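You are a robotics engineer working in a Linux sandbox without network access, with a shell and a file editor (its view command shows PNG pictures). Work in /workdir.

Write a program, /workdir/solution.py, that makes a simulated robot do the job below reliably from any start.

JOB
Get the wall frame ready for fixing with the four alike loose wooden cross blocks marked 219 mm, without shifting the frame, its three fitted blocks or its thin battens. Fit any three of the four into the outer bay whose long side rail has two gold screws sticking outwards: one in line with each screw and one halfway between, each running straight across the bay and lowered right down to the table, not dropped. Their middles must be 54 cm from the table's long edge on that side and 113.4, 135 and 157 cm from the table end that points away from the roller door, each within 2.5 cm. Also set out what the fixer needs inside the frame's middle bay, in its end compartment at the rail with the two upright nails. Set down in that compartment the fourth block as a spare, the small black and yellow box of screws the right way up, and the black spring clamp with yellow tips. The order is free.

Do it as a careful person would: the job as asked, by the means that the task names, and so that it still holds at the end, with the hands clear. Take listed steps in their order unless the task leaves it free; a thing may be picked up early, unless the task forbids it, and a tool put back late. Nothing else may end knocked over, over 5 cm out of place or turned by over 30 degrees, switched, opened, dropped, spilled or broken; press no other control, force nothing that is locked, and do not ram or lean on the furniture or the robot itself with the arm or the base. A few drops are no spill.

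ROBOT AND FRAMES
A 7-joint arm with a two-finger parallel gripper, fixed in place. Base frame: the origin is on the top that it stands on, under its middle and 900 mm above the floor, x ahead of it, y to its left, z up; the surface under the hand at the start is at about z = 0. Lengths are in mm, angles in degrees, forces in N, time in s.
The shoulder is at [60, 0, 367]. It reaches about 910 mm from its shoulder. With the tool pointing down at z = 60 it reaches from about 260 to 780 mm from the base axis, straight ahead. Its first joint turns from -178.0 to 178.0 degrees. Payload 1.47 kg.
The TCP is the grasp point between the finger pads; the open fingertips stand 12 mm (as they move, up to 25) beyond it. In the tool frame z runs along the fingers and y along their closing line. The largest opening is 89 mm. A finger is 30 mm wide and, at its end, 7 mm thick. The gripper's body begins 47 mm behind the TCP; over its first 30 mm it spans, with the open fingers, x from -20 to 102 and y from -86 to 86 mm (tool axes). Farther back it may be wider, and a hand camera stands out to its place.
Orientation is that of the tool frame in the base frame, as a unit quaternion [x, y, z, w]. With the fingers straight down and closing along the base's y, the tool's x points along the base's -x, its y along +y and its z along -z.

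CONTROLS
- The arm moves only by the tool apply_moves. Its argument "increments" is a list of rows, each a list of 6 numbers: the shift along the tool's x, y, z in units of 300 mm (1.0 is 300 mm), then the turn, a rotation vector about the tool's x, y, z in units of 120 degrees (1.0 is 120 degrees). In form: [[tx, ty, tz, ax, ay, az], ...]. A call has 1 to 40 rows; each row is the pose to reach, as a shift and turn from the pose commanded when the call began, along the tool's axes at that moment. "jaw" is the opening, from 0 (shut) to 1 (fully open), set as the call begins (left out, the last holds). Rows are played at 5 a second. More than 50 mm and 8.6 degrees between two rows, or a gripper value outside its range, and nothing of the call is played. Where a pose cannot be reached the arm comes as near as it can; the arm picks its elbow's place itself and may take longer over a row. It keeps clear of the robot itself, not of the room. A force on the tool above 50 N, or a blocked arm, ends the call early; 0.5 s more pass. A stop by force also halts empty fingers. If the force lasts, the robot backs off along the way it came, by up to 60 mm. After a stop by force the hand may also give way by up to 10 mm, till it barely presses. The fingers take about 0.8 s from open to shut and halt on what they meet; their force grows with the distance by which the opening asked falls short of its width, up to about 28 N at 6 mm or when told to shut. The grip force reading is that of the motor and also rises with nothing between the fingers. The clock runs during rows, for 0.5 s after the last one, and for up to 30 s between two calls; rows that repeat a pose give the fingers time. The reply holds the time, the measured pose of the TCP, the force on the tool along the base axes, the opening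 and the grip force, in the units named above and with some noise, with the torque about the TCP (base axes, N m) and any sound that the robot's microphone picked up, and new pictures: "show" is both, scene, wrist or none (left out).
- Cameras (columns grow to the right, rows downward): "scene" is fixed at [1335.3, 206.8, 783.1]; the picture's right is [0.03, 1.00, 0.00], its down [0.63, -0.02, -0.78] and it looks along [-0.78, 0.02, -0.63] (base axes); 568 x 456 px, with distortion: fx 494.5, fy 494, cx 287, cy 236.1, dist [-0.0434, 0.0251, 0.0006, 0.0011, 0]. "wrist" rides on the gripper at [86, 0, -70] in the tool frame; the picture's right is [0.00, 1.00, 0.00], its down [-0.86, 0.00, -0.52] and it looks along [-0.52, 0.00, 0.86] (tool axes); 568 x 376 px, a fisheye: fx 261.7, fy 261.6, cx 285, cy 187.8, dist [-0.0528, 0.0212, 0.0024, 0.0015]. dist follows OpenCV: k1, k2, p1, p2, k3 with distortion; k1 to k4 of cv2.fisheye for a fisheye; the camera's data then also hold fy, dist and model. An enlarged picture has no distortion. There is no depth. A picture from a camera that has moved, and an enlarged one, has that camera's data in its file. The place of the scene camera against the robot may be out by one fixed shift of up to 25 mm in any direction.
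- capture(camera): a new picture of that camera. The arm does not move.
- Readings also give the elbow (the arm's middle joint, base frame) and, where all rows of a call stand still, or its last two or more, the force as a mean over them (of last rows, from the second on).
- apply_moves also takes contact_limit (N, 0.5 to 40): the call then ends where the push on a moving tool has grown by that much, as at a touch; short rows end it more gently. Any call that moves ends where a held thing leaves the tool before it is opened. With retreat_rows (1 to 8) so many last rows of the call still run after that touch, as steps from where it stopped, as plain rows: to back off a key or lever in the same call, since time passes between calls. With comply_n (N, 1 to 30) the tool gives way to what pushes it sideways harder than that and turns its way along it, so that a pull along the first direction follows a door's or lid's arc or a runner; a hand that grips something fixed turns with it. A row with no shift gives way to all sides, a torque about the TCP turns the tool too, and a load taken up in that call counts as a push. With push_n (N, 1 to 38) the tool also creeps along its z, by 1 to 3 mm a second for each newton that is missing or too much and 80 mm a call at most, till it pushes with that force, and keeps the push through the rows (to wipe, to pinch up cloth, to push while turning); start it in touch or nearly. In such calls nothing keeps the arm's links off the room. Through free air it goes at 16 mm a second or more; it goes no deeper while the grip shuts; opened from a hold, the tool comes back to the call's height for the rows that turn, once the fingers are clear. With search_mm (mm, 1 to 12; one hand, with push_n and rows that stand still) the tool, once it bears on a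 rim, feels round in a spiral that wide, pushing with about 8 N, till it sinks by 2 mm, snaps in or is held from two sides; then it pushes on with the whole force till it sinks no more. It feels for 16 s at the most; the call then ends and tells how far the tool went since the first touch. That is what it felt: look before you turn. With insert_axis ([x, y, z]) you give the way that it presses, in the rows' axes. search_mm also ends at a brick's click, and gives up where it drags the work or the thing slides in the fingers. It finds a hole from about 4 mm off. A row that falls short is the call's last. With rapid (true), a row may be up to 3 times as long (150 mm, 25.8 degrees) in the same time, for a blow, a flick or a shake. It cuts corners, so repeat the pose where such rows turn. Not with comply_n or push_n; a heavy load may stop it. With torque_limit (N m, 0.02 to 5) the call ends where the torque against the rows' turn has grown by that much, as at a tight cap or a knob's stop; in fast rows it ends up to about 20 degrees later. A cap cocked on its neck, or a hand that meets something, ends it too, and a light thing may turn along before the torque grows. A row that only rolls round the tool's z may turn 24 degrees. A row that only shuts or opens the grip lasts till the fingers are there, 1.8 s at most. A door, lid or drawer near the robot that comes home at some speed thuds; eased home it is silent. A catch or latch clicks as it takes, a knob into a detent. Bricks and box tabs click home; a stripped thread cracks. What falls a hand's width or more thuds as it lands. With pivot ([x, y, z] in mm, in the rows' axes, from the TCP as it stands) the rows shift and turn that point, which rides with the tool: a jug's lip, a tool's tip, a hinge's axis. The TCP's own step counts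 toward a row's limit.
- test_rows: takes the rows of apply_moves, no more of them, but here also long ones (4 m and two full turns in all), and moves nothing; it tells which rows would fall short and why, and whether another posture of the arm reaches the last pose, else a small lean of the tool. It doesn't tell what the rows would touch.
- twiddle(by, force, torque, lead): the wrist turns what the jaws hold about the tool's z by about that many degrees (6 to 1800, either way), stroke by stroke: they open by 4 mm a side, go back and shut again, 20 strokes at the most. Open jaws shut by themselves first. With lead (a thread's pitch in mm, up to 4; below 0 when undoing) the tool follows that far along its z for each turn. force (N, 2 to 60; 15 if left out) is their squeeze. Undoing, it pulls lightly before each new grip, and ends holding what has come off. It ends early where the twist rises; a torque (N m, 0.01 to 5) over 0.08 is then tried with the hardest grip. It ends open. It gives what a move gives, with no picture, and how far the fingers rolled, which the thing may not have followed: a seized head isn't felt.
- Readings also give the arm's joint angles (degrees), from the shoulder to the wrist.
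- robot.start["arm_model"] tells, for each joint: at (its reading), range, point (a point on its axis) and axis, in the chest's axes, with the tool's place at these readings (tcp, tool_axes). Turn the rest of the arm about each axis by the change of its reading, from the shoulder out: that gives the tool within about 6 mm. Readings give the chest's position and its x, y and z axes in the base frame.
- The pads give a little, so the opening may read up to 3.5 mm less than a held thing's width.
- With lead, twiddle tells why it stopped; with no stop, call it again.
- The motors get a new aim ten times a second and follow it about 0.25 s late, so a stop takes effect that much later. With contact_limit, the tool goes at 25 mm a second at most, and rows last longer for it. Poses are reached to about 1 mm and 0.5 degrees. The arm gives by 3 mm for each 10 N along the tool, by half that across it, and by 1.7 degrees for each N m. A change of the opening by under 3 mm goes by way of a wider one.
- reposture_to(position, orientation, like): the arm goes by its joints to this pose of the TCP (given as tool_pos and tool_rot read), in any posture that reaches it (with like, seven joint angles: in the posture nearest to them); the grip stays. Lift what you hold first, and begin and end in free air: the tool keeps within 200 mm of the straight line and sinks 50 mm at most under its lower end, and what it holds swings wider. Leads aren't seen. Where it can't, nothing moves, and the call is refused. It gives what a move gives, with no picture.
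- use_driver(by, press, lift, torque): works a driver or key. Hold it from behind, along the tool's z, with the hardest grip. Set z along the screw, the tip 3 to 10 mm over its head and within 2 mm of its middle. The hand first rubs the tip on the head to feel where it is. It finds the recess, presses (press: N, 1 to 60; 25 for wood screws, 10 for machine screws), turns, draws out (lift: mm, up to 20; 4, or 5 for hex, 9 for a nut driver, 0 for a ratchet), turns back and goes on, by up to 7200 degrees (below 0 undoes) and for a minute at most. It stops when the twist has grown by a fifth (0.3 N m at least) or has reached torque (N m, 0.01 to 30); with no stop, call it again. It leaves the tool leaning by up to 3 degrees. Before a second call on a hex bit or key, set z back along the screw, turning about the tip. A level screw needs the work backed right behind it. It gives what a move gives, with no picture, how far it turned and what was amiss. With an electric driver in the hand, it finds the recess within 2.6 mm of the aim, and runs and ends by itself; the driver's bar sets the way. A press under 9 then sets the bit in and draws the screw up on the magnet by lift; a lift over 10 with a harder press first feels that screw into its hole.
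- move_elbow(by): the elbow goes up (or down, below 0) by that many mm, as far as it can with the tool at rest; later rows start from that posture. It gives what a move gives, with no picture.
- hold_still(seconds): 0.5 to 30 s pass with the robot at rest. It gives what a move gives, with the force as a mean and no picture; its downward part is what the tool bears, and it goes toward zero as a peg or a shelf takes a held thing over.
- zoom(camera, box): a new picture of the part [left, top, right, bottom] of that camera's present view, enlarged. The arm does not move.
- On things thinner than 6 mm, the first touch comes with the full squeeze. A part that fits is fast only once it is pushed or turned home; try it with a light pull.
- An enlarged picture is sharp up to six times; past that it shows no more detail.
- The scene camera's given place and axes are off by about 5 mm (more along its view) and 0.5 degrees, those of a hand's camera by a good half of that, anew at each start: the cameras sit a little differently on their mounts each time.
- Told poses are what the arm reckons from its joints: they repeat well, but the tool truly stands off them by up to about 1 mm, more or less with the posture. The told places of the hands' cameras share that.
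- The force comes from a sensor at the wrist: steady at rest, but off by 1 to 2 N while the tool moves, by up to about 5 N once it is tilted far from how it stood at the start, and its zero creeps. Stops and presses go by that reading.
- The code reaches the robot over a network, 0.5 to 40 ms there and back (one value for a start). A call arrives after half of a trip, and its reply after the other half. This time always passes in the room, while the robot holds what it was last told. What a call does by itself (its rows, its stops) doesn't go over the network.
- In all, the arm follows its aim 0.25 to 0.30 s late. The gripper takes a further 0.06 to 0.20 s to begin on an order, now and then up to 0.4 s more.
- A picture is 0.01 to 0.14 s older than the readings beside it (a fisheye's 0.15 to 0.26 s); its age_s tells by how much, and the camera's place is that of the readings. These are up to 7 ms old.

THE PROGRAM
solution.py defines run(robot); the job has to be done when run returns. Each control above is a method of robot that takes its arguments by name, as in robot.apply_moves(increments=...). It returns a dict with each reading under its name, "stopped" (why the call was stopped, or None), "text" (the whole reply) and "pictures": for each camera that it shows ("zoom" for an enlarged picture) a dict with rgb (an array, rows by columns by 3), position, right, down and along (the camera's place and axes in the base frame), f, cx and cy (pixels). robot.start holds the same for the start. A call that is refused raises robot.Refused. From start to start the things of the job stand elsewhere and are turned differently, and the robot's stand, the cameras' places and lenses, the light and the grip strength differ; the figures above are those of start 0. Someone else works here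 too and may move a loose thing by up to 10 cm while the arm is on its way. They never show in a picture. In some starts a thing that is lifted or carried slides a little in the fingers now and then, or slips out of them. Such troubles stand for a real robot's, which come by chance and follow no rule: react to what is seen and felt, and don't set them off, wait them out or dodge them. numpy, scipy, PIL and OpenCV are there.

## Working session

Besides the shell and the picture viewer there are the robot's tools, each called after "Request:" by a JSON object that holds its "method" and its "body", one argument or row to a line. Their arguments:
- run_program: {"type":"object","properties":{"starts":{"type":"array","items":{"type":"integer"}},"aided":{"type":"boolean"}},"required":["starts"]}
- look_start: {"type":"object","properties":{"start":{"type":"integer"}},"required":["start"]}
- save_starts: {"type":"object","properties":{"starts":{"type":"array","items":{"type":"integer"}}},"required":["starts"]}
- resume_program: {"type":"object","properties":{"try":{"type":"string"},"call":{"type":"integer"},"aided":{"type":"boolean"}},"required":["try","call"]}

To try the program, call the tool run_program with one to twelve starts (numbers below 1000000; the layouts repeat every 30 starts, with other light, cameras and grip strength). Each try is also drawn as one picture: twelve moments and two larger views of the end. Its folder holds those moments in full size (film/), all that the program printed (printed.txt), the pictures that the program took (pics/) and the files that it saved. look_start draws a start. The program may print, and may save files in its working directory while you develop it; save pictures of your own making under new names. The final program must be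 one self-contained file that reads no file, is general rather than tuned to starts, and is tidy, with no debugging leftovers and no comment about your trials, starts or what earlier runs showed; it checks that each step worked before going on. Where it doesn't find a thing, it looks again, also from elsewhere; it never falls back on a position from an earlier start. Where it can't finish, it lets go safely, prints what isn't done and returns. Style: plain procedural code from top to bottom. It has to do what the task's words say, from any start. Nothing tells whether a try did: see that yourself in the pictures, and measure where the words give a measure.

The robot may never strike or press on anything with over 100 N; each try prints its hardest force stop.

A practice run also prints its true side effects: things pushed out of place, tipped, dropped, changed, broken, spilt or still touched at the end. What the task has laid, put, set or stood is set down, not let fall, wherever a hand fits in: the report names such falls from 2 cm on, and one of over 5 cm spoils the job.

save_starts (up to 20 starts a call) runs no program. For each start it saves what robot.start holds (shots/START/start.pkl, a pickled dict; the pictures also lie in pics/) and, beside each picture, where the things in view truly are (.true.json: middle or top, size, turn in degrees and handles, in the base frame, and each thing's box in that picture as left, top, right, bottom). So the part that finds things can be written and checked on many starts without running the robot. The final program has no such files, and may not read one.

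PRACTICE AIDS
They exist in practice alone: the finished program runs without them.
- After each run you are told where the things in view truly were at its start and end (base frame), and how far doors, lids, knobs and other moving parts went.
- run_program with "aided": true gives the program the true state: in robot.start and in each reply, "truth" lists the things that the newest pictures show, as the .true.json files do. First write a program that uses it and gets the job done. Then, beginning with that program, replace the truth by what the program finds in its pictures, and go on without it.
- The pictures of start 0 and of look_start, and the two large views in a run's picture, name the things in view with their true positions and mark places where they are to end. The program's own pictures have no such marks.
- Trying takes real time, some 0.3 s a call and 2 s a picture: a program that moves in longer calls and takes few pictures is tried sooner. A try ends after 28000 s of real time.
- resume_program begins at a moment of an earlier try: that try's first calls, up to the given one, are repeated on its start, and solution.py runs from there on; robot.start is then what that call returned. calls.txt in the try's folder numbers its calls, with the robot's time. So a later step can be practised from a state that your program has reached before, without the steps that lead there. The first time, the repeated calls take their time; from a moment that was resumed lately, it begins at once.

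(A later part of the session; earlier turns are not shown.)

```bash
cd /workdir && cat src/f_job.py; cat src/z_dbg.py; cat x_fault.py
```

```text
# ---------------------------------------------------------------- keeping track of the things

def in_sight(views, thing, obstacles):
    """Whether the views show most of the thing's top from near enough."""
    length, width, height = thing["size"]
    points = carry_points(thing["pose"], grid_points(centred((length, width)), 9, height / 2))
    seen = np.zeros(points.shape[:2], bool)
    for view in views:
        eye = view["pose"][:3, 3]
        steep = np.linalg.norm((points - eye)[..., :2], axis=-1) < 1.3 * (eye[2] - points[..., 2])
        seen |= steep & (sample(view["free"], project(view, points)) > 0.99) & ~hidden_by(obstacles, eye, points)
    return seen.mean() > 0.7


def area_around(place, reach):
    return place[0] - reach, place[0] + reach, place[1] - reach, place[1] + reach


def find_again(scene, views, thing, obstacles):
    """The thing as the views show it at about its known place, or None."""
    place, yaw = thing["pose"][:3, 3], yaw_of(thing["pose"])
    if thing["kind"] == "block":
        found = [fit_block(views, thing["size"], *place[:2], yaw, scene["frame"], obstacles, known=True)]
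    else:
        found = (find_box if thing["kind"] == "box" else find_clamp)(views, area_around(place, 110), obstacles)
    for again in found:
        if thing["kind"] == "box" and abs(wrapped(yaw_of(again["pose"]) - yaw)) > 90:
            again["pose"] = again["pose"] @ pose_of(yaw=180)
        same = np.linalg.norm(again["pose"][:3, 3] - place) < 15 and abs(wrapped(yaw_of(again["pose"]) - yaw)) < 15
        if same and again["quality"] > 0.85 * SURE[thing["kind"]]:
            return again
    return None


def could_be_loose(scene, thing):
    """Neither a fitted part of the frame nor in the same place as a thing that is known."""
    x, y, _ = in_frame(scene, thing)
    if x > -19 and y > (FITTINGS[2][2] if x < BAY else COMPARTMENT[3] - 15):
        return False
    spine = np.linspace([-0.45, 0, 0], [0.45, 0, 0], 30) * thing["size"]
    known = frame_obstacles(scene["frame"]) + obstacles_of(things_of(scene))
    return clearance(carry_points(thing["pose"], spine), known) > 2


def things_of(scene, kind=None):
    """The things, or those of one kind, whose places are known."""
    return [thing for thing in scene["things"] if kind in (None, thing["kind"]) and not thing["lost"]]


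def missing(scene, kind=None):
    return len(things_of(scene, kind)) < COUNTS.get(kind, sum(COUNTS.values()))


def take_in(scene, found):
    """Add the best of these finds as far as things are missing; each replaces the nearest lost one."""
    for thing in sorted(found, key=lambda thing: -thing["quality"]):
        if missing(scene, thing["kind"]) and thing["quality"] > SURE[thing["kind"]] and could_be_loose(scene, thing):
            DEBUG("found", thing)
            lost = [old for old in scene["things"] if old["lost"] and old["kind"] == thing["kind"]]
            if lost:
                min(lost, key=lambda old: np.linalg.norm((old["pose"] - thing["pose"])[:2, 3])).update(thing)
            else:
                scene["things"].append(dict(thing, failed=[]))


def update_things(scene, views, area, things):
    """Check those of the things that are in sight, and search the area for what is missing."""
    for thing in things:
        obstacles = surroundings(scene, thing)
        if in_sight(views, thing, obstacles):
            again = find_again(scene, views, thing, obstacles)
            DEBUG("again", again, thing)
            thing.update(again or {"lost": True})
    obstacles = frame_obstacles(scene["frame"]) + obstacles_of(things_of(scene))
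    for kind, finder in (("box", find_box), ("clamp", find_clamp)):
        if missing(scene, kind):
            take_in(scene, finder(views, area, obstacles))
    for size in (UPRIGHT, FLAT):
        if missing(scene, "block"):
            take_in(scene, find_blocks(views, area, scene["frame"], obstacles, size))


def look_round(arm, places):
    views = []
    for place in places:
        put_camera(arm, *place)
        views.append(look(arm))
    return views


def survey(arm, scene):
    """Look over the whole table, and again from other places if something does not show."""
    for places in (SURVEY, SECOND_SURVEY):
        update_things(scene, look_round(arm, places), TABLE, scene["things"])
        if not missing(scene):
            break


def glance(arm, scene, things):
    update_things(scene, [look(arm)], area_around(arm["tool"][:3, 3], 250), things)


def find_workplace(arm, scene):
    """Find how the camera sits, the frame, the things and the three slots. Gives whether that worked."""
    views = []
    for places in (SURVEY, SECOND_SURVEY):
        views += look_round(arm, places)
        error = find_mount_error(views)
        arm["mount_error"] = np.zeros(6) if error is None else error
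        views = [dict(view, pose=camera_pose(view, arm["mount_error"])) for view in views]
        scene["frame"] = find_frame(views)
        if error is not None and scene["frame"] is not None:
            break
    else:
        return False
    update_things(scene, views, TABLE, [])
    if missing(scene):
        update_things(scene, look_round(arm, SECOND_SURVEY), TABLE, [])
    for y, height in ((220, 380), (270, 400), (170, 360)):
        put_camera(arm, *carry_points(scene["frame"], (-25, y, height)), yaw_of(scene["frame"]), 15)
        screws = find_screws([look(arm, [u - 85, 70, u + 85, 170]) for u in (130, 285, 440)], scene["frame"])
        if screws:
            scene["slots"] = np.mean(screws) + SLOTS_FROM_TABLE_END - np.mean(SLOTS_FROM_TABLE_END[[0, 2]]) + 1
            DEBUG("slots", scene["slots"], scene["frame"], arm["mount_error"])
            return True
    return False


# ---------------------------------------------------------------- handling

def has_left(thing, pose):
    way = inverse(pose) @ thing["pose"]
    return thing["lost"] or np.linalg.norm(way[:3, 3]) > 8 or abs(yaw_of(way)) > 10


def take(arm, scene, thing, grip):
    """Come down round the thing, looking on the way, and close on it. Gives whether it is held."""
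    planned = thing["pose"]
    travel(arm, raised_by(planned @ grip["before"], HOVER), FULL_OPENING)
    near = [other for other in scene["things"] if np.linalg.norm((other["pose"] - planned)[:2, 3]) < 200]
    glance(arm, scene, [other for other in near if other is thing or not is_placed(scene, other)])
    if has_left(thing, planned) or taking_cost(thing, grip, surroundings(scene, thing)) == np.inf:
        return False
    planned = thing["pose"]
    move(arm, raised_by(planned @ grip["before"], LOW_HOVER), step=20, jaw=grip["opening"] / FULL_OPENING)
    glance(arm, scene, [thing])
    if has_left(thing, planned):
        return False
    if thing["kind"] != "block":
        thing["pose"] = planned
    goal = thing["pose"] @ grip["before"]
    move(arm, goal, step=5, contact_limit=TOUCH)
    if arm["tool"][2, 3] < goal[2, 3] + 3:
        set_opening(arm, 0)
        settle(arm)
        if abs(arm["width"] - grip["width"]) < 3 + 0.1 * grip["width"]:
            arm["load"] = carry_points(inverse(grip["after"]), load_points(thing))
            return True
        set_opening(arm, grip["opening"])
    thing["lost"] = True
    return False


def still_holds(arm):
    if arm["width"] < 8:
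        arm["load"] = NO_LOAD
    return len(arm["load"]) > 0


def let_go(arm):
    set_opening(arm, arm["width"] + RELEASE_PLAY)
    arm["load"] = NO_LOAD


def set_down(arm, goal, steepest=38):
    """Lower the held thing until the table bears it, pressing it level if it has tipped in the fingers.
    Gives whether it got there, rather than onto something higher."""
    move(arm, raised_by(goal, 7), step=10, contact_limit=TOUCH)
    if still_holds(arm) and arm["tool"][2, 3] < goal[2, 3] + steepest:
        move(arm, raised_by(goal, -5), step=1.0, contact_limit=PRESS)
    return still_holds(arm) and arm["tool"][2, 3] < goal[2, 3] + 14


def check_from_above(arm, scene, thing, pose):
    """Draw the hand back and see where the thing really is. Gives whether it is where it was meant to be."""
    thing["pose"] = pose
    move(arm, raised_by(arm["tool"], HOVER), step=20)
    set_opening(arm, FULL_OPENING)
    glance(arm, scene, [thing])
    return not thing["lost"]


def bring(arm, scene, thing, grip, place):
    """Carry the thing to this place and set it down there, or back where it was if it does not go down."""
    if not take(arm, scene, thing, grip):
        return False
    DEBUG("shot", arm)
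    rise(arm)
    DEBUG("shot", arm)
    if still_holds(arm):
        travel(arm, place @ grip["after"])
    DEBUG("shot", arm)
    if still_holds(arm) and set_down(arm, place @ grip["after"]):
        let_go(arm)
        return check_from_above(arm, scene, thing, place)
    if still_holds(arm):
        thing["pose"] = place_back(scene, thing, grip)
        travel(arm, thing["pose"] @ grip["after"])
        set_down(arm, thing["pose"] @ grip["after"], steepest=np.inf)
        let_go(arm)
    thing["lost"] = True
    return False


def square_up(arm, scene, block, grip, place):
    """Swing a block that stands aslant in the bay square to it, giving way to the rail and the stud."""
    if not take(arm, scene, block, grip):
        return False
    across, slant = scene["frame"][:3, 0], wrapped(yaw_of(block["pose"]) - yaw_of(place))
    aim = raised_by(arm["tool"], 2)
    move(arm, aim)
    settle(arm)
    rest, aside = arm["force"], 0.0
    for yaw in [angle for angle in SWING if angle < abs(slant)]:
        for _ in range(4):
            goal = shifted(place, aside * across + (0, 0, 2)) @ pose_of(yaw=np.sign(slant) * yaw) @ grip["after"]
            move(arm, goal, step=8, turn=2.5, start=aim)
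            if not still_holds(arm):
                block["lost"] = True
                return False
            aim, push = goal, (arm["force"] - rest) @ across
            DEBUG("swing", yaw, aside, push, arm["force"] - rest, arm["torque"])
            if abs(push) < 1.5:
                break
            aside += np.sign(push) * (0.25 + 0.15 * abs(push))
    move(arm, raised_by(aim, -7), step=1.0, start=aim, contact_limit=PRESS)
    let_go(arm)
    return check_from_above(arm, scene, block, place)


def push_home(arm, scene, block, push, place):
    """Slide a block that stands square in the bay along it to this place."""
    travel(arm, push["start"], PUSH_OPENING)
    if move(arm, push["start"], step=10, contact_limit=TOUCH):
        block["lost"] = True
        return False
    move(arm, push["end"], step=5, contact_limit=2 * TOUCH)
    move(arm, shifted(arm["tool"], 10 * unit((push["start"] - push["end"])[:3, 3])))
    return check_from_above(arm, scene, block, place)


def stand_clear(arm):
    """Set down whatever is still held, and lift the hand clear."""
    if still_holds(arm):
        move(arm, raised_by(arm["tool"], -arm["tool"][2, 3]), step=10, contact_limit=TOUCH)
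        let_go(arm)
    rise(arm)


# ---------------------------------------------------------------- the job

def slant_of(scene, block):
    return abs(wrapped(in_frame(scene, block)[2], 180))


def is_stored(scene, thing):
    return margin_in(scene, COMPARTMENT, thing) > 10


def is_across_bay(scene, thing):
    """Whether it is an upright block in the bay that is square to it or can be swung square."""
    return thing["size"] == UPRIGHT and slant_of(scene, thing) < 45 and margin_in(scene, OUTER_BAY, thing) > -6


def is_placed(scene, thing):
    return is_across_bay(scene, thing) or is_stored(scene, thing)


def is_fitted(scene, block, slot):
    return slant_of(scene, block) < SQUARE and abs(in_frame(scene, block)[1] - slot) < SLOT_TOLERANCE


def blocks_by_slot(scene):
    """For each slot, the far one first, the block that is at it or can be slid to it along the bay, or None."""
    in_bay = [(in_frame(scene, thing)[1], thing) for thing in scene["things"] if is_across_bay(scene, thing)]
    pairs = []
    for slot in scene["slots"][::-1]:
        free = [(y, block) for y, block in in_bay if not any(block is taken for _, taken in pairs)
                and not any(is_fitted(scene, block, other) for other in scene["slots"] if other != slot)
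                and not any((between - y) * (between - slot) < 0 for between, _ in in_bay)]
        pairs.append((slot, min(free, key=lambda pair: abs(pair[0] - slot))[1] if free else None))
    return pairs


def left_to_do(scene):
    left = [f"the block at {slot:.0f} mm along the bay" for slot, block in blocks_by_slot(scene)
            if block is None or block["lost"] or not is_fitted(scene, block, slot)]
    return left + [f"the {kind} in the compartment" for kind in COUNTS
                   if not any(is_stored(scene, thing) for thing in things_of(scene, kind))]


def bay_step(scene, loose):
    """The next step toward filling the slots, the far one first, or None."""
    for slot, block in blocks_by_slot(scene):
        if block is None:
            blocks = [thing for thing in loose if thing["size"] == UPRIGHT]
            action, plan = bring, best_move(scene, blocks, lambda thing: entry_places(scene, thing, slot))
        elif block["lost"] or is_fitted(scene, block, slot):
            continue
        elif slant_of(scene, block) < SQUARE:
            action, plan = push_home, best_push(scene, block, slot)
        else:
            action, plan = square_up, best_move(scene, [block], lambda thing: square_places(scene, thing, slot), (0,))
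        if plan:
            return action, *plan
    return None


def store_step(scene, loose):
    """The next step toward setting out the compartment, or None."""
    wanted = sum(block is None for _, block in blocks_by_slot(scene))
    for kind in ("box", "clamp", "block"):
        things = [thing for thing in loose if thing["kind"] == kind]
        if kind == "block" and sum(thing["size"] == UPRIGHT for thing in things) <= wanted:
            things = [thing for thing in things if thing["size"] == FLAT]
        if not any(is_stored(scene, thing) for thing in scene["things"] if thing["kind"] == kind):
            plan = best_move(scene, things, lambda thing: store_places(scene, thing))
            if plan:
                return bring, *plan
    return None


def next_step(scene):
    """The next thing to do as (action, thing, way, place), or None. What has strayed into the bay comes first."""
    assigned = [block for _, block in blocks_by_slot(scene)]
    loose = [thing for thing in things_of(scene) if not any(thing is block for block in assigned)]
    strays = [thing for thing in loose if margin_in(scene, OUTER_BAY, thing) > -30]
    return (store_step(scene, strays) or (strays and bay_step(scene, strays))
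            or bay_step(scene, loose) or store_step(scene, loose))


def do_job(arm, scene):
    """Work step by step until a look over the whole table shows nothing more that can be done."""
    surveyed = False
    for _ in range(MOST_STEPS):
        step, known = next_step(scene), len(things_of(scene))
        if step:
            action, thing, way, place = step
            DEBUG("step", action.__name__, thing, way, place)
            if not action(arm, scene, thing, way, place):
                thing["failed"].append(way["key"])
        elif surveyed:
            return
        surveyed = not step or len(things_of(scene)) < known
        if surveyed:
            survey(arm, scene)


def run(robot):
    arm = {"robot": robot, "mount_error": np.zeros(6), "load": NO_LOAD}
    scene = {"frame": None, "slots": None, "things": []}
    note(arm, robot.start)
    try:
        if find_workplace(arm, scene):
            do_job(arm, scene)
    except robot.Refused as refusal:
        print("The robot refused a call:", refusal)
    stand_clear(arm)
    if scene["slots"] is None:
        print("Nothing is done: the frame or its two gold screws were not found.")
    elif left_to_do(scene):
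        print("Not done:", ", ".join(left_to_do(scene)))
    else:
        print("The job is done.")


import time as _time
def _p(T): return '(%.1f %.1f %.1f|%.1f)' % (*T[:3, 3], yaw_of(T))
def _t(t): return 'None' if t is None else '%s%s%s q%.2f' % (t['kind'], '-flat' if t['size'] == FLAT else '', _p(t['pose']), t['quality'])
_n = [0]
def DEBUG(*a):
    try: _debug(*a)
    except Exception as e: open('debug.txt', 'a').write('debug failed %r\n' % e)
def _debug(tag, *a):
    np.set_printoptions(precision=2, suppress=True, linewidth=200)
    out = None
    if tag == 'reply':
        a[0]['reply'] = a[1]; a[0]['torque'] = np.array(a[1]['torque'])
    elif tag in ('move', 'travel') or tag.startswith('jaw'):
        goal, arm = a; reply = arm['reply']
        err = '' if goal is None else 'err %s %.2f' % (np.round((arm['tool'] - goal)[:3, 3], 1), np.degrees(Rotation.from_matrix(arm['tool'][:3, :3] @ goal[:3, :3].T).magnitude()))
        out = '  %s t%.1f %s %s F%s T%s w%.1f f%.0f %s %s' % (tag, reply['time_s'], _p(arm['tool']), err, arm['force'], arm['torque'], arm['width'], reply['finger_force'], (reply['stopped'] or '')[:70], reply.get('sound', ''))
        extra = [l for l in reply['text'].splitlines() if 'sound' in l.lower() or 'heard' in l.lower()]
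        if extra: out += ' ' + ' '.join(extra)
    elif tag == 'again':
        if a[0] is not a[1]: out = '  again %s -> %s' % (_t(a[1]), _t(a[0]))
    elif tag == 'found': out = '  found ' + _t(a[0])
    elif tag == 'step':
        out = 'STEP %s %s cpu %.0f' % (a[0], _t(a[1]), _time.process_time())
        if 'before' in a[2]: out += ' %s %s %s -> %s' % (a[2]['key'], a[2]['opening'], 'rolled' * (not np.allclose(a[2]['before'], a[2]['after'])), _p(a[3]))
    elif tag == 'shot':
        r = a[0]['robot'].capture(camera='wrist'); out = '  shot'
        tr = r.get('truth') or []
        for t in (tr.get('things', []) if isinstance(tr, dict) else tr):
            if 'centre' in t and np.linalg.norm(np.array(t['centre']) - a[0]['tool'][:3, 3]) < 90 and t['name'][:3] in ('219', 'box', 'spr'):
                out += ' %s in tool %s tilt %s z %s' % (t['name'][:3], carry_points(inverse(a[0]['tool']), t['centre']).round(1), t['tilt'], t['foot_top_z'])
    else: out = ' '.join([tag] + [str(x) for x in a])
    if out:
        with open('debug.txt', 'a') as f: f.write(out + '\n')

import os as _os, re as _re
_S = {'n': 0, 'plan': {}, 'now': None}
_PLANS = {(757, 79): {1: ('slide', 22), 3: ('slide', -22)}, (618, 78): {1: ('tilt', 12), 4: ('tilt', -15), 2: ('slide', 10)},
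          (745, 96): {1: ('lift', 30), 5: ('lift', 30)}, (686, 144): {1: ('way', 0.5)}, (760, 84): {2: ('way', 1.0)},
          (753, 54): {4: ('way', 0.5), 6: ('way', 0.6)}, (609, 54): {1: ('way', 0.75)}, (701, 42): {3: ('lift', 100), 5: ('way', 0.3)}}
_take, _move, _travel, _rise, _bring, _run = take, move, travel, rise, bring, run
def bring(arm, scene, thing, grip, place):
    _S['n'] += 1; _S['now'] = _S['plan'].get(_S['n'])
    if _S['now']: DEBUG('FAULT', _S['now'])
    r = _bring(arm, scene, thing, grip, place); _S['now'] = None
    return r
def _drop(arm):
    _S['now'] = None
    set_opening(arm, arm['width'] + 6); set_opening(arm, 0); settle(arm)
def move(arm, goal, step=30.0, turn=6.0, start=None, **o):
    f = _S['now']
    if f and step == 5 and f[0] in ('slide', 'tilt'):
        goal = goal @ (pose_of((f[1], 0, 0)) if f[0] == 'slide' else pose_of((0, 0, 0), 0, f[1])); _S['now'] = None
    return _move(arm, goal, step, turn, start, **o)
def rise(arm):
    f = _S['now']
    if f and f[0] == 'lift' and len(arm['load']):
        _move(arm, raised_by(arm['tool'], f[1])); _drop(arm); return
    _rise(arm)
def travel(arm, goal, opening=None):
    f = _S['now']
    if f and f[0] == 'way' and len(arm['load']):
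        g = raised(arm, goal); way = inverse(arm['tool']) @ g
        part = np.eye(4); part[:3, 3] = way[:3, 3] * f[1]; part[:3, :3] = Rotation.from_rotvec(Rotation.from_matrix(way[:3, :3]).as_rotvec() * f[1]).as_matrix()
        _travel(arm, arm['tool'] @ part); _drop(arm); return
    _travel(arm, goal, opening)
_fw = find_workplace
def find_workplace(arm, scene):
    r = _fw(arm, scene)
    for k, v in _PLANS.items():
        if any(np.linalg.norm(t['pose'][:2, 3] - k) < 4 for t in scene['things']): _S['plan'] = v
    DEBUG('PLAN', _S['plan'])
    return r
```

```bash
cd /workdir; ls runs | tail -20; cat runs/015_start184/debug.txt | cut -c1-220 | head -150
```

```text
012_start9025
013_start23
014_start10
014_start11
014_start12
014_start13
014_start14
014_start7
014_start8
014_start9
015_start122
015_start153
015_start184
015_start215
015_start246
015_start277
015_start308
015_start59
015_start60
015_start91
  travel t4.6 (556.1 -179.5 300.2|-24.9) err [-0.1  0.1 -0. ] 0.14 F[-0.1  0.2 -0.2] T[-0.04 -0.04  0.02] w88.9 f0  
  travel t8.0 (444.4 -147.2 296.1|39.8) err [-0.  -0.6 -0. ] 0.25 F[ 0.1 -0.1 -0.3] T[0.03 0.   0.01] w88.9 f0  
  travel t12.4 (577.9 74.1 300.8|-30.0) err [-0.2 -0.1  0.6] 0.11 F[-0.4  0.1  0.3] T[ 0.01 -0.06  0.04] w88.9 f0  
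  travel t16.6 (457.6 158.8 310.0|69.8) err [-0.2 -0.2 -0.1] 0.30 F[ 0.3 -0.1 -0.2] T[0.04 0.04 0.  ] w88.9 f0  
  travel t20.4 (514.8 413.7 300.2|19.9) err [ 0.2  0.2 -0. ] 0.13 F[0.1 0.1 0.2] T[0.01 0.02 0.01] w88.9 f0  
  travel t23.3 (383.1 517.2 309.9|74.7) err [-0.1 -0.1 -0.2] 0.38 F[ 0.2 -0.1  0. ] T[0.03 0.04 0.02] w88.9 f0  
  found box(405.2 -247.7 26.0|131.4) q0.69
  found clamp(376.0 -38.0 12.0|-34.0) q0.77
  found block(669.5 -166.7 22.0|61.8) q1.00
  found block(744.6 45.5 22.0|0.1) q1.00
  found block(610.7 -24.7 22.0|0.0) q1.00
  found block(469.4 -146.0 22.0|0.0) q1.00
  travel t34.0 (225.7 399.8 290.0|0.2) err [ 0.1 -0.  -0.1] 0.20 F[ 0.1 -0.1  0.2] T[0.02 0.01 0.01] w88.9 f0  
slots [ 54. 270. 490.] [[  1.    -0.     0.   315.74]
 [  0.     1.     0.   179.87]
 [  0.     0.     1.     0.  ]
 [  0.     0.     0.     1.  ]] [ 0.29  0.28  3.75 -0.09  0.05  0.04]
STEP bring block(610.7 -24.7 22.0|0.0) q1.00 cpu 9 (0, 30, 26, 0) 35  -> (425.9 635.0 22.0|33.0)
  travel t39.0 (605.9 -24.7 199.6|0.2) err [-0.4  0.  -0. ] 0.20 F[0.1 0.2 0. ] T[-0.02  0.    0.  ] w88.9 f0  
  again block(669.5 -166.7 22.0|61.8) q1.00 -> block(669.1 -167.4 22.0|61.8) q1.00
  again block(744.6 45.5 22.0|0.1) q1.00 -> block(744.2 45.2 22.0|0.1) q1.00
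  again block(610.7 -24.7 22.0|0.0) q1.00 -> block(609.8 -25.1 22.0|0.1) q1.00
  move t41.2 (605.6 -24.1 102.1|0.2) err [0.3 1.  0.5] 0.14 F[ 0.  -0.1  0.3] T[0.01 0.01 0.02] w34.6 f0  
  again block(609.8 -25.1 22.0|0.1) q1.00 -> block(609.8 -25.5 22.0|0.0) q1.00
  move t45.0 (605.0 -26.1 39.6|-0.1) err [-0.3 -0.6 -0. ] 0.41 F[0.  0.2 0.1] T[-0.02 -0.01  0.  ] w34.6 f0  
  jaw 0.0 t46.3 (605.0 -26.1 39.6|-0.1)  F[0.9 0.6 0.2] T[-0.1   0.02 -0.02] w18.9 f28  
  shot
  move t49.9 (604.4 -25.7 174.5|-0.1) err [-0.6  0.4 -0.7] 0.00 F[-0.2 -0.1 -0.6] T[ 0.02 -0.03  0.02] w18.9 f28  
  shot
  travel t53.7 (423.0 631.8 174.9|33.2) err [ 0.8 -0.7  0.3] 0.16 F[ 0.2  0.2 -1. ] T[ 0.01  0.03 -0.01] w18.9 f27  
  shot
  move t60.8 (420.9 633.4 46.1|33.2) err [-1.3  0.9 -0.5] 0.16 F[ 0.2  0.2 -0.7] T[-0.02  0.02  0.  ] w18.9 f28  
  move t64.3 (422.6 633.7 39.4|32.5) err [0.4 1.2 4.8] 0.54 F[-1.1 -1.4  4.8] T[-0.12  0.09  0.1 ] w18.9 f28  
  jaw 29.9 t66.0 (422.4 633.6 39.4|32.6)  F[0.1 0.2 0.2] T[-0.01  0.02 -0.01] w30.1 f0  
  move t69.0 (422.0 632.7 195.0|32.6) err [-0.4 -0.9 -4.4] 0.00 F[-0.1  0.3  0.3] T[-0.01  0.   -0.01] w30.1 f0  
  jaw 88.8 t70.5 (422.0 632.7 194.9|32.6)  F[-0.1 -0.2  0.3] T[0.04 0.01 0.01] w88.9 f0  
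  again block(425.9 635.0 22.0|33.0) q1.00 -> block(426.9 637.1 22.0|32.6) q1.00
STEP square_up block(426.9 637.1 22.0|32.6) q1.00 cpu 10 (0, 30, 26, 0) 35  -> (425.9 609.1 22.0|0.0)
  travel t72.8 (422.9 634.7 199.7|32.7) err [-0.2 -0.   0.1] 0.25 F[ 0.4 -0.1 -0.3] T[0.05 0.03 0.03] w88.9 f0  
  again block(426.9 637.1 22.0|32.6) q1.00 -> block(426.3 637.2 22.0|32.6) q1.00
  move t75.0 (423.6 634.9 101.3|32.6) err [ 1.   0.1 -0.3] 0.15 F[-0.1 -0.3  0. ] T[ 0.06 -0.01  0.01] w35.3 f0  
  again block(426.3 637.2 22.0|32.6) q1.00 -> block(426.6 636.6 22.0|32.7) q1.00
  move t78.7 (422.4 634.7 40.0|32.5) err [-0.4  0.5  0.4] 0.23 F[0.1 0.  0.3] T[0.01 0.03 0.01] w35.3 f0  
  jaw 0.0 t80.1 (422.5 634.7 40.0|32.5)  F[0.4 0.4 0.1] T[0.01 0.   0.02] w18.9 f27  
  move t82.4 (422.5 634.8 41.6|32.5) err [ 0.1  0.1 -0.4] 0.00 F[ 0.4  0.4 -1.2] T[-0.02  0.04  0.  ] w18.9 f28  
  move t85.7 (421.7 607.4 41.9|20.2) err [-0.  -0.2  0.3] 0.28 F[ 0.   0.1 -1. ] T[0.   0.   0.01] w18.9 f27  
swing 20 0.0 -0.3002310260699323 [-0.3 -0.3  0.1] [0.   0.   0.01]
  move t87.2 (421.5 608.0 41.5|16.2) err [-0.1  0.1 -0.1] 0.31 F[ 0.   0.1 -0.8] T[-0.01  0.    0.01] w18.9 f28  
swing 16 0.0 -0.3002310260699323 [-0.3 -0.3  0.3] [-0.01  0.    0.01]
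  move t88.8 (421.6 608.3 41.7|13.2) err [0.  0.2 0.1] 0.17 F[ 0.3  0.  -0.8] T[0.02 0.04 0.01] w18.9 f28  
swing 13 0.0 -0.00030815345811958635 [ 0.  -0.4  0.3] [0.02 0.04 0.01]
  move t90.3 (421.7 608.2 42.0|11.0) err [ 0.2 -0.1  0.4] 0.42 F[ 0.3  0.5 -0.8] T[-0.06  0.02 -0.03] w18.9 f28  
swing 10.5 0.0 7.703836452989657e-05 [0.  0.1 0.3] [-0.06  0.02 -0.03]
  move t91.6 (421.0 607.8 41.3|8.2) err [-0.5 -0.7 -0.3] 0.25 F[ 0.1 -0.1 -0.7] T[0.03 0.01 0.03] w18.9 f28  
swing 8 0.0 -0.20038513247354456 [-0.2 -0.5  0.4] [0.03 0.01 0.03]
  move t93.2 (421.2 608.4 41.4|5.5) err [-0.3 -0.3 -0.2] 0.50 F[ 0.4  0.2 -1.1] T[0.01 0.01 0.  ] w18.9 f28  
swing 5 0.0 0.09984589359638779 [ 0.1 -0.2  0. ] [0.01 0.01 0.  ]
  move t94.7 (421.3 608.9 41.7|2.8) err [-0.2 -0.   0.1] 0.36 F[-0.1  0.1 -0.8] T[ 0.   -0.02  0.02] w18.9 f28  
swing 2.5 0.0 -0.4002309963953799 [-0.4 -0.3  0.3] [ 0.   -0.02  0.02]
  move t96.0 (421.6 609.0 41.5|0.2) err [ 0.1 -0.1 -0.1] 0.32 F[ 0.1 -0.2 -0.9] T[ 0.04 -0.01  0.03] w18.9 f28  
swing 0 0.0 -0.20046217083807447 [-0.2 -0.6  0.2] [ 0.04 -0.01  0.03]
  move t98.7 (422.2 610.1 39.8|0.1) err [0.7 1.  5.2] 0.23 F[-0.7 -1.9  6.2] T[-0.06 -0.09  0.05] w18.9 f27  
  jaw 29.9 t100.3 (422.1 610.0 39.7|0.1)  F[ 0.3  0.3 -0.1] T[-0.03  0.02 -0.01] w30.1 f0  
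  move t103.0 (421.5 610.0 194.7|0.1) err [-0.6  0.  -5. ] 0.00 F[ 0.3 -0.2  0. ] T[0.04 0.02 0.04] w30.1 f0  
  jaw 88.8 t104.5 (421.5 610.0 194.6|0.1)  F[ 0.4 -0.2  0. ] T[0.04 0.04 0.02] w88.9 f0  
  again block(425.9 609.1 22.0|0.0) q1.00 -> block(425.9 611.0 22.0|0.2) q1.00
STEP push_home block(425.9 611.0 22.0|0.2) q1.00 cpu 10
  jaw 80.0 t105.7 (421.5 610.0 194.6|0.1)  F[ 0.2 -0.3  0.1] T[0.06 0.02 0.04] w80.1 f0  
  travel t110.1 (426.3 566.7 164.1|90.1) err [ 0.4  0.3 -0.2] 0.27 F[ 0.3  0.  -0.2] T[0.02 0.07 0.  ] w80.1 f0  
  move t116.8 (424.7 566.5 24.5|89.8) err [-1.2  0.1  0.1] 0.38 F[ 0.2 -0.3  0. ] T[ 0.05  0.04 -0.01] w80.1 f0  
  move t120.9 (426.4 639.7 25.4|90.1) err [0.5 0.3 1. ] 0.43 F[0.2 0.1 0. ] T[ 0.01  0.05 -0.01] w80.1 f0  
  move t122.3 (426.4 629.3 24.7|90.1) err [-0.  -0.4 -0.7] 0.11 F[ 0.3  0.3 -0.3] T[-0.01  0.07  0.  ] w80.1 f0  
  move t125.0 (426.0 629.4 185.0|90.1) err [-0.4  0.1  0.3] 0.11 F[0.4 0.3 0.3] T[-0.05  0.09  0.01] w80.1 f0  
  jaw 88.8 t126.1 (426.0 629.4 184.9|90.1)  F[0.1 0.2 0. ] T[-0.02  0.03 -0.02] w88.9 f0  
  again block(425.9 670.0 22.0|0.0) q1.00 -> block(425.9 670.0 22.0|0.2) q1.00
STEP bring block(469.4 -146.0 22.0|0.0) q1.00 cpu 10 (0, 30, 0, 0) 35  -> (426.0 445.0 22.0|33.0)
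  travel t130.4 (470.0 -145.8 199.5|0.2) err [0.6 0.2 0.4] 0.31 F[0.  0.2 0.3] T[-0.04  0.    0.01] w88.9 f0  
  again box(405.2 -247.7 26.0|131.4) q0.69 -> box(396.6 -255.9 26.0|136.4) q0.50
  again clamp(376.0 -38.0 12.0|-34.0) q0.77 -> clamp(374.0 -37.0 12.0|-34.0) q0.90
  again block(469.4 -146.0 22.0|0.0) q1.00 -> block(469.0 -146.2 22.0|0.1) q1.00
  move t133.8 (468.4 -146.0 100.7|-0.3) err [-0.6  0.2 -0.4] 0.59 F[ 0.4 -0.1 -0.4] T[0.   0.06 0.  ] w35.3 f0  
  again block(469.0 -146.2 22.0|0.1) q1.00 -> block(468.4 -146.8 22.0|0.0) q1.00
  move t137.5 (468.7 -146.8 39.3|-0.0) err [ 0.3 -0.   0.2] 0.26 F[0.4 0.2 0. ] T[-0.04  0.04  0.01] w35.3 f0  
  jaw 0.0 t138.8 (468.8 -146.8 39.3|-0.0)  F[0.2 0.4 0.9] T[-0.04  0.19  0.  ] w18.9 f28  
  shot
  move t142.4 (468.3 -146.1 174.6|-0.0) err [-0.3  0.7 -0. ] 0.00 F[ 0.3  0.1 -1.1] T[-0.02  0.04  0.  ] w18.9 f28  
  shot
  travel t145.7 (425.9 444.9 174.4|33.1) err [-0.1 -0.1  0.3] 0.17 F[-0.1 -0.1 -1. ] T[ 0.02 -0.01  0.  ] w18.9 f28  
  shot
  move t151.9 (426.7 445.0 45.9|33.1) err [ 0.7  0.  -0.2] 0.17 F[ 0.1  0.5 -0.7] T[-0.08  0.01  0.  ] w18.9 f28  
  move t155.2 (427.0 445.3 39.2|33.1) err [1.  0.3 5.1] 0.49 F[0.4 0.1 0.7] T[ 0.05  0.   -0.04] w18.9 f28 stopped in row 14: the force on the tool changed by as much as was ask 
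  jaw 29.9 t156.3 (427.0 445.3 39.1|33.1)  F[0.1 0.  0. ] T[0. 0. 0.] w30.1 f0  
  move t159.0 (427.2 445.6 199.3|33.1) err [0.2 0.3 0.2] 0.00 F[ 0.1 -0.1 -0.1] T[0.01 0.   0.  ] w30.1 f0  
  jaw 88.8 t160.8 (427.2 445.6 199.2|33.1)  F[ 0.3  0.  -0.1] T[0.   0.03 0.  ] w88.9 f0  
  again block(426.0 445.0 22.0|33.0) q1.00 -> block(427.4 446.0 22.0|33.1) q1.00
STEP square_up block(427.4 446.0 22.0|33.1) q1.00 cpu 11 (0, 30, 0, 0) 35  -> (426.0 450.0 22.0|0.0)
  travel t162.6 (427.3 446.0 199.0|33.1) err [-0.1  0.  -0.1] 0.41 F[ 0.4 -0.1  0.1] T[0.02 0.04 0.01] w88.9 f0  
  again block(427.4 446.0 22.0|33.1) q1.00 -> block(427.4 446.0 22.0|33.1) q1.00
  move t164.8 (426.5 446.2 101.1|33.2) err [-0.9  0.2 -0. ] 0.58 F[ 0.3  0.  -0.3] T[-0.01  0.05  0.  ] w35.3 f0  
  again block(427.4 446.0 22.0|33.1) q1.00 -> block(427.3 445.5 22.0|33.1) q1.00
  move t168.6 (427.6 445.6 39.2|33.2) err [0.3 0.1 0.1] 0.27 F[ 0.1  0.  -0.3] T[-0.01  0.01  0.  ] w35.3 f0  
  jaw 0.0 t169.9 (427.6 445.6 39.2|33.2)  F[ 0.4  0.1 -0.1] T[ 0.02 -0.01  0.  ] w18.9 f28  
  move t172.2 (427.6 445.7 40.9|33.2) err [-0.1  0.1 -0.3] 0.00 F[ 0.2 -0.1 -0.8] T[ 0.01  0.03 -0.01] w18.9 f28  
  move t175.6 (426.3 450.4 40.9|19.9) err [ 0.3  0.4 -0.2] 0.12 F[ 0.   0.2 -0.8] T[-0.03 -0.01  0.01] w18.9 f28  
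swing 20 0.0 -0.19984586392183532 [-0.2  0.2  0.2] [-0.03 -0.01  0.01]
  move t177.1 (426.5 450.1 41.3|15.9) err [0.5 0.1 0.2] 0.21 F[ 0.3 -0.6 -1.2] T[0.08 0.03 0.01] w18.9 f28  
swing 16 0.0 0.09953774013826815 [ 0.1 -0.6 -0.2] [0.08 0.03 0.01]
  move t178.6 (426.1 450.4 40.7|12.9) err [ 0.1  0.4 -0.4] 0.22 F[-0.1 -0.2 -0.9] T[ 0.01 -0.02  0.  ] w18.9 f27  
swing 13 0.0 -0.30015398770540247 [-0.3 -0.2  0.1] [ 0.01 -0.02  0.  ]
  move t180.1 (426.1 450.4 41.2|10.3) err [0.1 0.4 0.1] 0.25 F[ 0.3 -0.4 -0.9] T[0.06 0.03 0.01] w18.9 f28  
swing 10.5 0.0 0.09969181686732793 [ 0.1 -0.4  0.1] [0.06 0.03 0.01]
  move t181.7 (426.3 450.1 41.3|8.0) err [0.3 0.1 0.2] 0.16 F[ 0.4  0.  -0.6] T[-0.01  0.05  0.  ] w18.9 f28  
swing 8 0.0 0.1999999406508951 [0.2 0.  0.4] [-0.01  0.05  0.  ]
  move t183.2 (426.3 450.1 40.7|5.0) err [ 0.3  0.1 -0.4] 0.16 F[ 0.   0.1 -0.6] T[-0.03  0.    0.  ] w18.9 f28  
swing 5 0.0 -0.1999229022863652 [-0.2  0.1  0.4] [-0.03  0.    0.  ]
  move t184.7 (426.3 450.2 41.1|2.5) err [ 0.3  0.2 -0. ] 0.16 F[ 0.2  0.  -0.8] T[-0.01  0.01  0.  ] w18.9 f28  
swing 2.5 0.0 0.0 [0.  0.  0.2] [-0.01  0.01  0.  ]
  move t186.0 (426.3 450.2 40.8|-0.1) err [ 0.3  0.2 -0.3] 0.30 F[ 0.1  0.1 -0.8] T[-0.01  0.    0.01] w18.9 f28  
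swing 0 0.0 -0.09992293196091766 [-0.1  0.1  0.2] [-0.01  0.    0.01]
  move t188.5 (427.2 450.7 39.0|-0.1) err [1.2 0.7 4.9] 0.23 F[0.1 0.1 0.2] T[-0.05 -0.08 -0.01] w18.9 f28 stopped in row 10: the force on the tool changed by as much as was ask 
  jaw 29.9 t189.8 (427.2 450.7 38.9|-0.1)  F[0.1 0.  0.3] T[0.   0.01 0.01] w30.1 f0  
  move t192.6 (426.9 450.5 198.7|-0.1) err [-0.3 -0.2 -0.2] 0.00 F[ 0.  -0.3 -0.3] T[ 0.04 -0.02  0.02] w30.1 f0  
  jaw 88.8 t194.1 (426.9 450.5 198.7|-0.1)  F[ 0.  -0.3 -0.4] T[ 0.03 -0.01  0.  ] w88.9 f0  
  again block(426.0 450.0 22.0|0.0) q1.00 -> block(426.0 451.4 22.0|-0.0) q1.00
STEP bring block(669.1 -167.4 22.0|61.8) q1.00 cpu 11 (0, 30, 0, 0) 35  -> (426.2 259.0 22.0|33.0)
  travel t198.4 (669.2 -167.2 199.5|61.7) err [0.1 0.2 0.4] 0.26 F[-0.2 -0.2 -0.2] T[ 0.04 -0.04  0.01] w88.9 f0  
  again block(669.1 -167.4 22.0|61.8) q1.00 -> block(669.3 -167.3 22.0|61.8) q1.00
  move t200.6 (668.4 -168.0 101.0|61.7) err [-0.9 -0.7 -0.1] 0.27 F[-0.1  0.  -0.4] T[-0.02 -0.02  0.01] w34.6 f0  
  again block(669.3 -167.3 22.0|61.8) q1.00 -> block(669.6 -167.2 22.0|61.8) q1.00
  move t204.3 (670.2 -167.6 38.8|61.7) err [ 0.6 -0.4 -0.3] 0.26 F[-0.3 -0.3  0.2] T[ 0.04 -0.04  0.01] w34.6 f0  
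  jaw 0.0 t205.7 (670.2 -167.6 38.8|61.7)  F[ 0.1 -0.2  0. ] T[0.01 0.04 0.01] w18.9 f28  
  shot
  move t209.2 (670.1 -167.8 174.7|61.7) err [-0.2 -0.2  0.1] 0.00 F[ 0.  -0.2 -1.3] T[0.03 0.   0.  ] w18.9 f27  
  shot
  travel t212.5 (426.3 258.6 174.0|33.4) err [ 0.1 -0.4 -0.1] 0.39 F[ 0.3 -0.3 -1. ] T[0.04 0.02 0.  ] w18.9 f27  
  shot
  move t218.8 (425.9 258.6 46.3|32.8) err [-0.3 -0.4  0.2] 0.44 F[-0.1  0.  -0.8] T[-0.01 -0.03  0.01] w18.9 f28  
  move t221.9 (426.7 259.1 38.6|32.8) err [0.5 0.1 4.5] 0.32 F[-0.6 -0.5  0.8] T[-0.07  0.07  0.  ] w18.9 f28 stopped in row 13: the force on the tool changed by as much as was ask 
  jaw 29.9 t223.2 (425.8 258.9 38.7|32.8)  F[ 0.  -0.1 -0.1] T[ 0.02 -0.01  0.02] w30.1 f0  
  move t226.0 (426.1 258.7 198.4|32.8) err [ 0.3 -0.2 -0.3] 0.00 F[ 0.1 -0.3 -0.1] T[0.05 0.01 0.01] w30.1 f0  
  jaw 88.8 t227.5 (426.2 258.7 198.3|32.8)  F[0.1 0.  0. ] T[-0.01  0.01  0.01] w88.5 f0  
  again block(426.2 259.0 22.0|33.0) q1.00 -> block(425.9 259.3 22.0|32.8) q1.00
STEP square_up block(425.9 259.3 22.0|32.8) q1.00 cpu 12 (0, 30, 0, 0) 35  -> (426.2 286.0 22.0|0.0)
  travel t230.0 (426.2 258.7 198.4|32.8) err [ 0.3 -0.6 -0.7] 0.17 F[ 0.2 -0.2 -0.1] T[0.02 0.02 0.01] w88.5 f0  
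  again block(425.9 259.3 22.0|32.8) q1.00 -> block(425.9 259.3 22.0|32.8) q1.00
  move t232.2 (426.2 259.7 101.9|32.8) err [0.3 0.4 0.8] 0.12 F[-0.1 -0.3 -0.3] T[ 0.03 -0.03  0.  ] w34.6 f0  
  again block(425.9 259.3 22.0|32.8) q1.00 -> block(425.3 258.4 22.0|32.8) q1.00
  move t236.0 (425.1 258.4 39.0|32.8) err [-0.2 -0.  -0.1] 0.12 F[ 0.1 -0.1 -0.3] T[0.01 0.   0.01] w34.6 f0  
  jaw 0.0 t237.3 (425.3 258.5 39.0|32.8)  F[0.4 0.4 0.8] T[-0.11  0.13  0.01] w18.9 f28  
  move t239.6 (424.9 258.3 40.7|32.8) err [-0.4 -0.2 -0.4] 0.00 F[ 0.2  0.3 -1.1] T[-0.06  0.01  0.  ] w18.9 f28  
```

```bash
cd /workdir && grep -v -E '^swing|^  (move|jaw|shot)' runs/015_start184/debug.txt | cut -c1-200 | sed -n '55,140p'; cat runs/015_start184/printed.txt | cut -c1-300 | tail -30
```

```text
  again block(425.9 259.3 22.0|32.8) q1.00 -> block(425.9 259.3 22.0|32.8) q1.00
  again block(425.9 259.3 22.0|32.8) q1.00 -> block(425.3 258.4 22.0|32.8) q1.00
  again block(426.2 286.0 22.0|0.0) q1.00 -> block(426.2 287.3 22.0|0.5) q1.00
STEP push_home block(426.2 287.3 22.0|0.5) q1.00 cpu 12
  travel t265.7 (426.3 326.5 159.4|90.0) err [ 0.2 -0.3 -0.4] 0.23 F[ 0.2  0.1 -0.1] T[-0.02  0.02  0.  ] w80.1 f0  
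  again block(426.2 234.0 22.0|0.0) q1.00 -> block(426.2 235.2 22.0|0.0) q1.00
STEP bring box(396.6 -255.9 26.0|136.4) q0.50 cpu 13 (0, 38, 26, 180) 88.8  -> (680.6 420.2 26.0|-180.0)
  travel t286.4 (396.7 -256.0 194.4|-43.6) err [-0.2  0.1  0.3] 0.07 F[ 0.2 -0.3  0. ] T[0.03 0.   0.03] w88.9 f0  
  again box(396.6 -255.9 26.0|136.4) q0.50 -> box(405.3 -246.5 26.0|131.4) q0.95
STEP bring box(405.3 -246.5 26.0|131.4) q0.95 cpu 15 (0, 38, 18, 180) 88.8  -> (680.6 420.2 26.0|-180.0)
  travel t290.0 (405.6 -246.9 193.1|-48.6) err [ 0.1 -0.1  0.1] 0.11 F[ 0.1 -0.1  0. ] T[-0.02 -0.02  0.02] w88.9 f0  
  again box(405.3 -246.5 26.0|131.4) q0.95 -> box(405.0 -246.7 26.0|131.6) q0.95
  again box(405.0 -246.7 26.0|131.6) q0.95 -> box(405.4 -246.0 26.0|131.4) q0.67
  travel t306.0 (681.6 418.9 168.7|-0.2) err [ 0.7 -1.3  0.7] 0.34 F[ 0.1  0.2 -5.6] T[-0.02  0.    0.01] w72.1 f27  
  again box(680.6 420.2 26.0|-180.0) q0.67 -> box(682.2 423.0 26.0|-179.7) q0.87
STEP bring clamp(374.0 -37.0 12.0|-34.0) q0.90 cpu 16 (18, 21, 10, 0) 78  -> (690.7 280.2 12.0|90.0)
  travel t326.0 (387.2 -45.9 187.6|-34.2) err [ 0.  -0.   0.8] 0.33 F[0.  0.4 0.1] T[-0.05 -0.01  0.  ] w88.9 f0  
  again clamp(374.0 -37.0 12.0|-34.0) q0.90 -> clamp(376.0 -38.0 12.0|-34.0) q0.85
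  again clamp(376.0 -38.0 12.0|-34.0) q0.85 -> None
  found clamp(372.9 -110.0 12.0|-87.0) q0.81
STEP bring clamp(372.9 -110.0 12.0|-87.0) q0.81 cpu 18 (18, 21, 0, 180) 78  -> (690.7 280.2 12.0|-90.0)
  travel t338.0 (374.2 -127.7 185.2|92.9) err [0.4 0.3 0.8] 0.18 F[ 0.1 -0.1  0. ] T[0. 0. 0.] w88.9 f0  
  again clamp(372.9 -110.0 12.0|-87.0) q0.81 -> clamp(376.9 -109.0 12.0|-86.0) q0.79
  again clamp(376.9 -109.0 12.0|-86.0) q0.79 -> clamp(376.9 -113.0 12.0|-86.0) q0.84
  travel t353.6 (691.1 262.5 160.2|90.2) err [0.4 0.3 0.4] 0.16 F[-0.1  0.  -1. ] T[-0.04 -0.02  0.  ] w58.4 f28  
  again clamp(690.7 280.2 12.0|-90.0) q0.84 -> clamp(692.7 278.2 12.0|-90.0) q0.77
STEP bring block(744.2 45.2 22.0|0.1) q1.00 cpu 21 (-15, 30, 0, 0) 35  -> (600.6 340.1 22.0|90.0)
  travel t374.7 (729.8 45.3 199.3|0.2) err [0.6 0.1 0.2] 0.19 F[-0.1  0.1  0.2] T[-0.03 -0.03 -0.01] w88.9 f0  
  again block(744.2 45.2 22.0|0.1) q1.00 -> block(744.3 45.1 22.0|0.1) q1.00
  again block(744.3 45.1 22.0|0.1) q1.00 -> block(743.6 44.9 22.0|0.1) q1.00
  travel t388.6 (601.1 325.4 174.4|89.8) err [0.5 0.3 0.3] 0.26 F[ 0.4  0.3 -0.8] T[-0.06  0.05 -0.01] w18.9 f28  
  again block(600.6 340.1 22.0|90.0) q1.00 -> block(601.7 341.6 22.0|90.3) q1.00
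  travel t407.5 (556.3 -179.0 301.2|-24.9) err [0.1 0.6 1. ] 0.20 F[-0.1  0.  -0.2] T[ 0.   -0.05  0.02] w88.9 f0  
  travel t410.9 (444.4 -146.1 296.6|39.9) err [-0.   0.5  0.5] 0.22 F[-0.1  0.1  0.1] T[-0.02 -0.01 -0.01] w88.9 f0  
  travel t416.1 (578.1 74.3 300.4|-30.0) err [-0.   0.1  0.2] 0.18 F[0.1 0.  0.4] T[0.   0.01 0.02] w88.9 f0  
  travel t420.3 (457.9 158.5 310.0|70.1) err [ 0.1 -0.5 -0.1] 0.33 F[ 0.1  0.3 -0.1] T[-0.04  0.01 -0.01] w88.9 f0  
  travel t424.1 (514.7 413.1 299.8|20.5) err [ 0.1 -0.4 -0.4] 0.42 F[0.  0.3 0.2] T[-0.02  0.01  0.  ] w88.9 f0  
  travel t427.0 (382.8 516.6 310.1|75.2) err [-0.4 -0.7 -0. ] 0.25 F[ 0.  -0.3  0.1] T[ 0.04  0.   -0.01] w88.9 f0  
  again box(682.2 423.0 26.0|-179.7) q0.87 -> box(683.9 423.4 26.0|-179.8) q0.76
  again clamp(692.7 278.2 12.0|-90.0) q0.77 -> clamp(693.7 282.2 12.0|-89.0) q0.72
  again block(426.2 235.2 22.0|0.0) q1.00 -> block(426.2 235.8 22.0|-0.1) q1.00
  again block(601.7 341.6 22.0|90.3) q1.00 -> block(601.4 342.4 22.0|90.4) q1.00
  again block(425.9 670.0 22.0|0.2) q1.00 -> block(425.9 670.9 22.0|0.2) q1.00
  again block(426.0 451.4 22.0|-0.0) q1.00 -> block(426.0 452.0 22.0|-0.0) q1.00
The job is done.
```

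```bash
cd /workdir && for d in runs/015_*; do echo "$d: $(grep -c '^STEP' $d/debug.txt) steps; $(grep -c -- '-> None' $d/debug.txt) lost; $(grep -c refused $d/debug.txt) refused"; grep -- '-> None' $d/debug.txt; done; ls runs/015_start184 runs/015_start184/pics | head -30
```

```text
runs/015_start122: 11 steps; 0 lost; 0 refused
runs/015_start153: 10 steps; 0 lost; 0 refused
runs/015_start184: 13 steps; 1 lost; 0 refused
  again clamp(376.0 -38.0 12.0|-34.0) q0.85 -> None
runs/015_start215: 10 steps; 0 lost; 0 refused
runs/015_start246: 10 steps; 0 lost; 0 refused
runs/015_start277: 11 steps; 0 lost; 0 refused
runs/015_start308: 11 steps; 0 lost; 0 refused
runs/015_start59: 11 steps; 0 lost; 0 refused
runs/015_start60: 11 steps; 0 lost; 0 refused
runs/015_start91: 11 steps; 0 lost; 0 refused
runs/015_start184:
calls.txt
debug.txt
film
film.png
pics
printed.txt
solution.py

runs/015_start184/pics:
000_scene.json
000_scene.png
000_wrist.json
000_wrist.png
003_wrist.json
003_wrist.png
007_wrist.json
007_wrist.png
011_wrist.json
011_wrist.png
014_wrist.json
014_wrist.png
018_wrist.json
018_wrist.png
021_wrist.json
021_wrist.png
025_zoom.json
025_zoom.png
026_zoom.json
026_zoom.png
```

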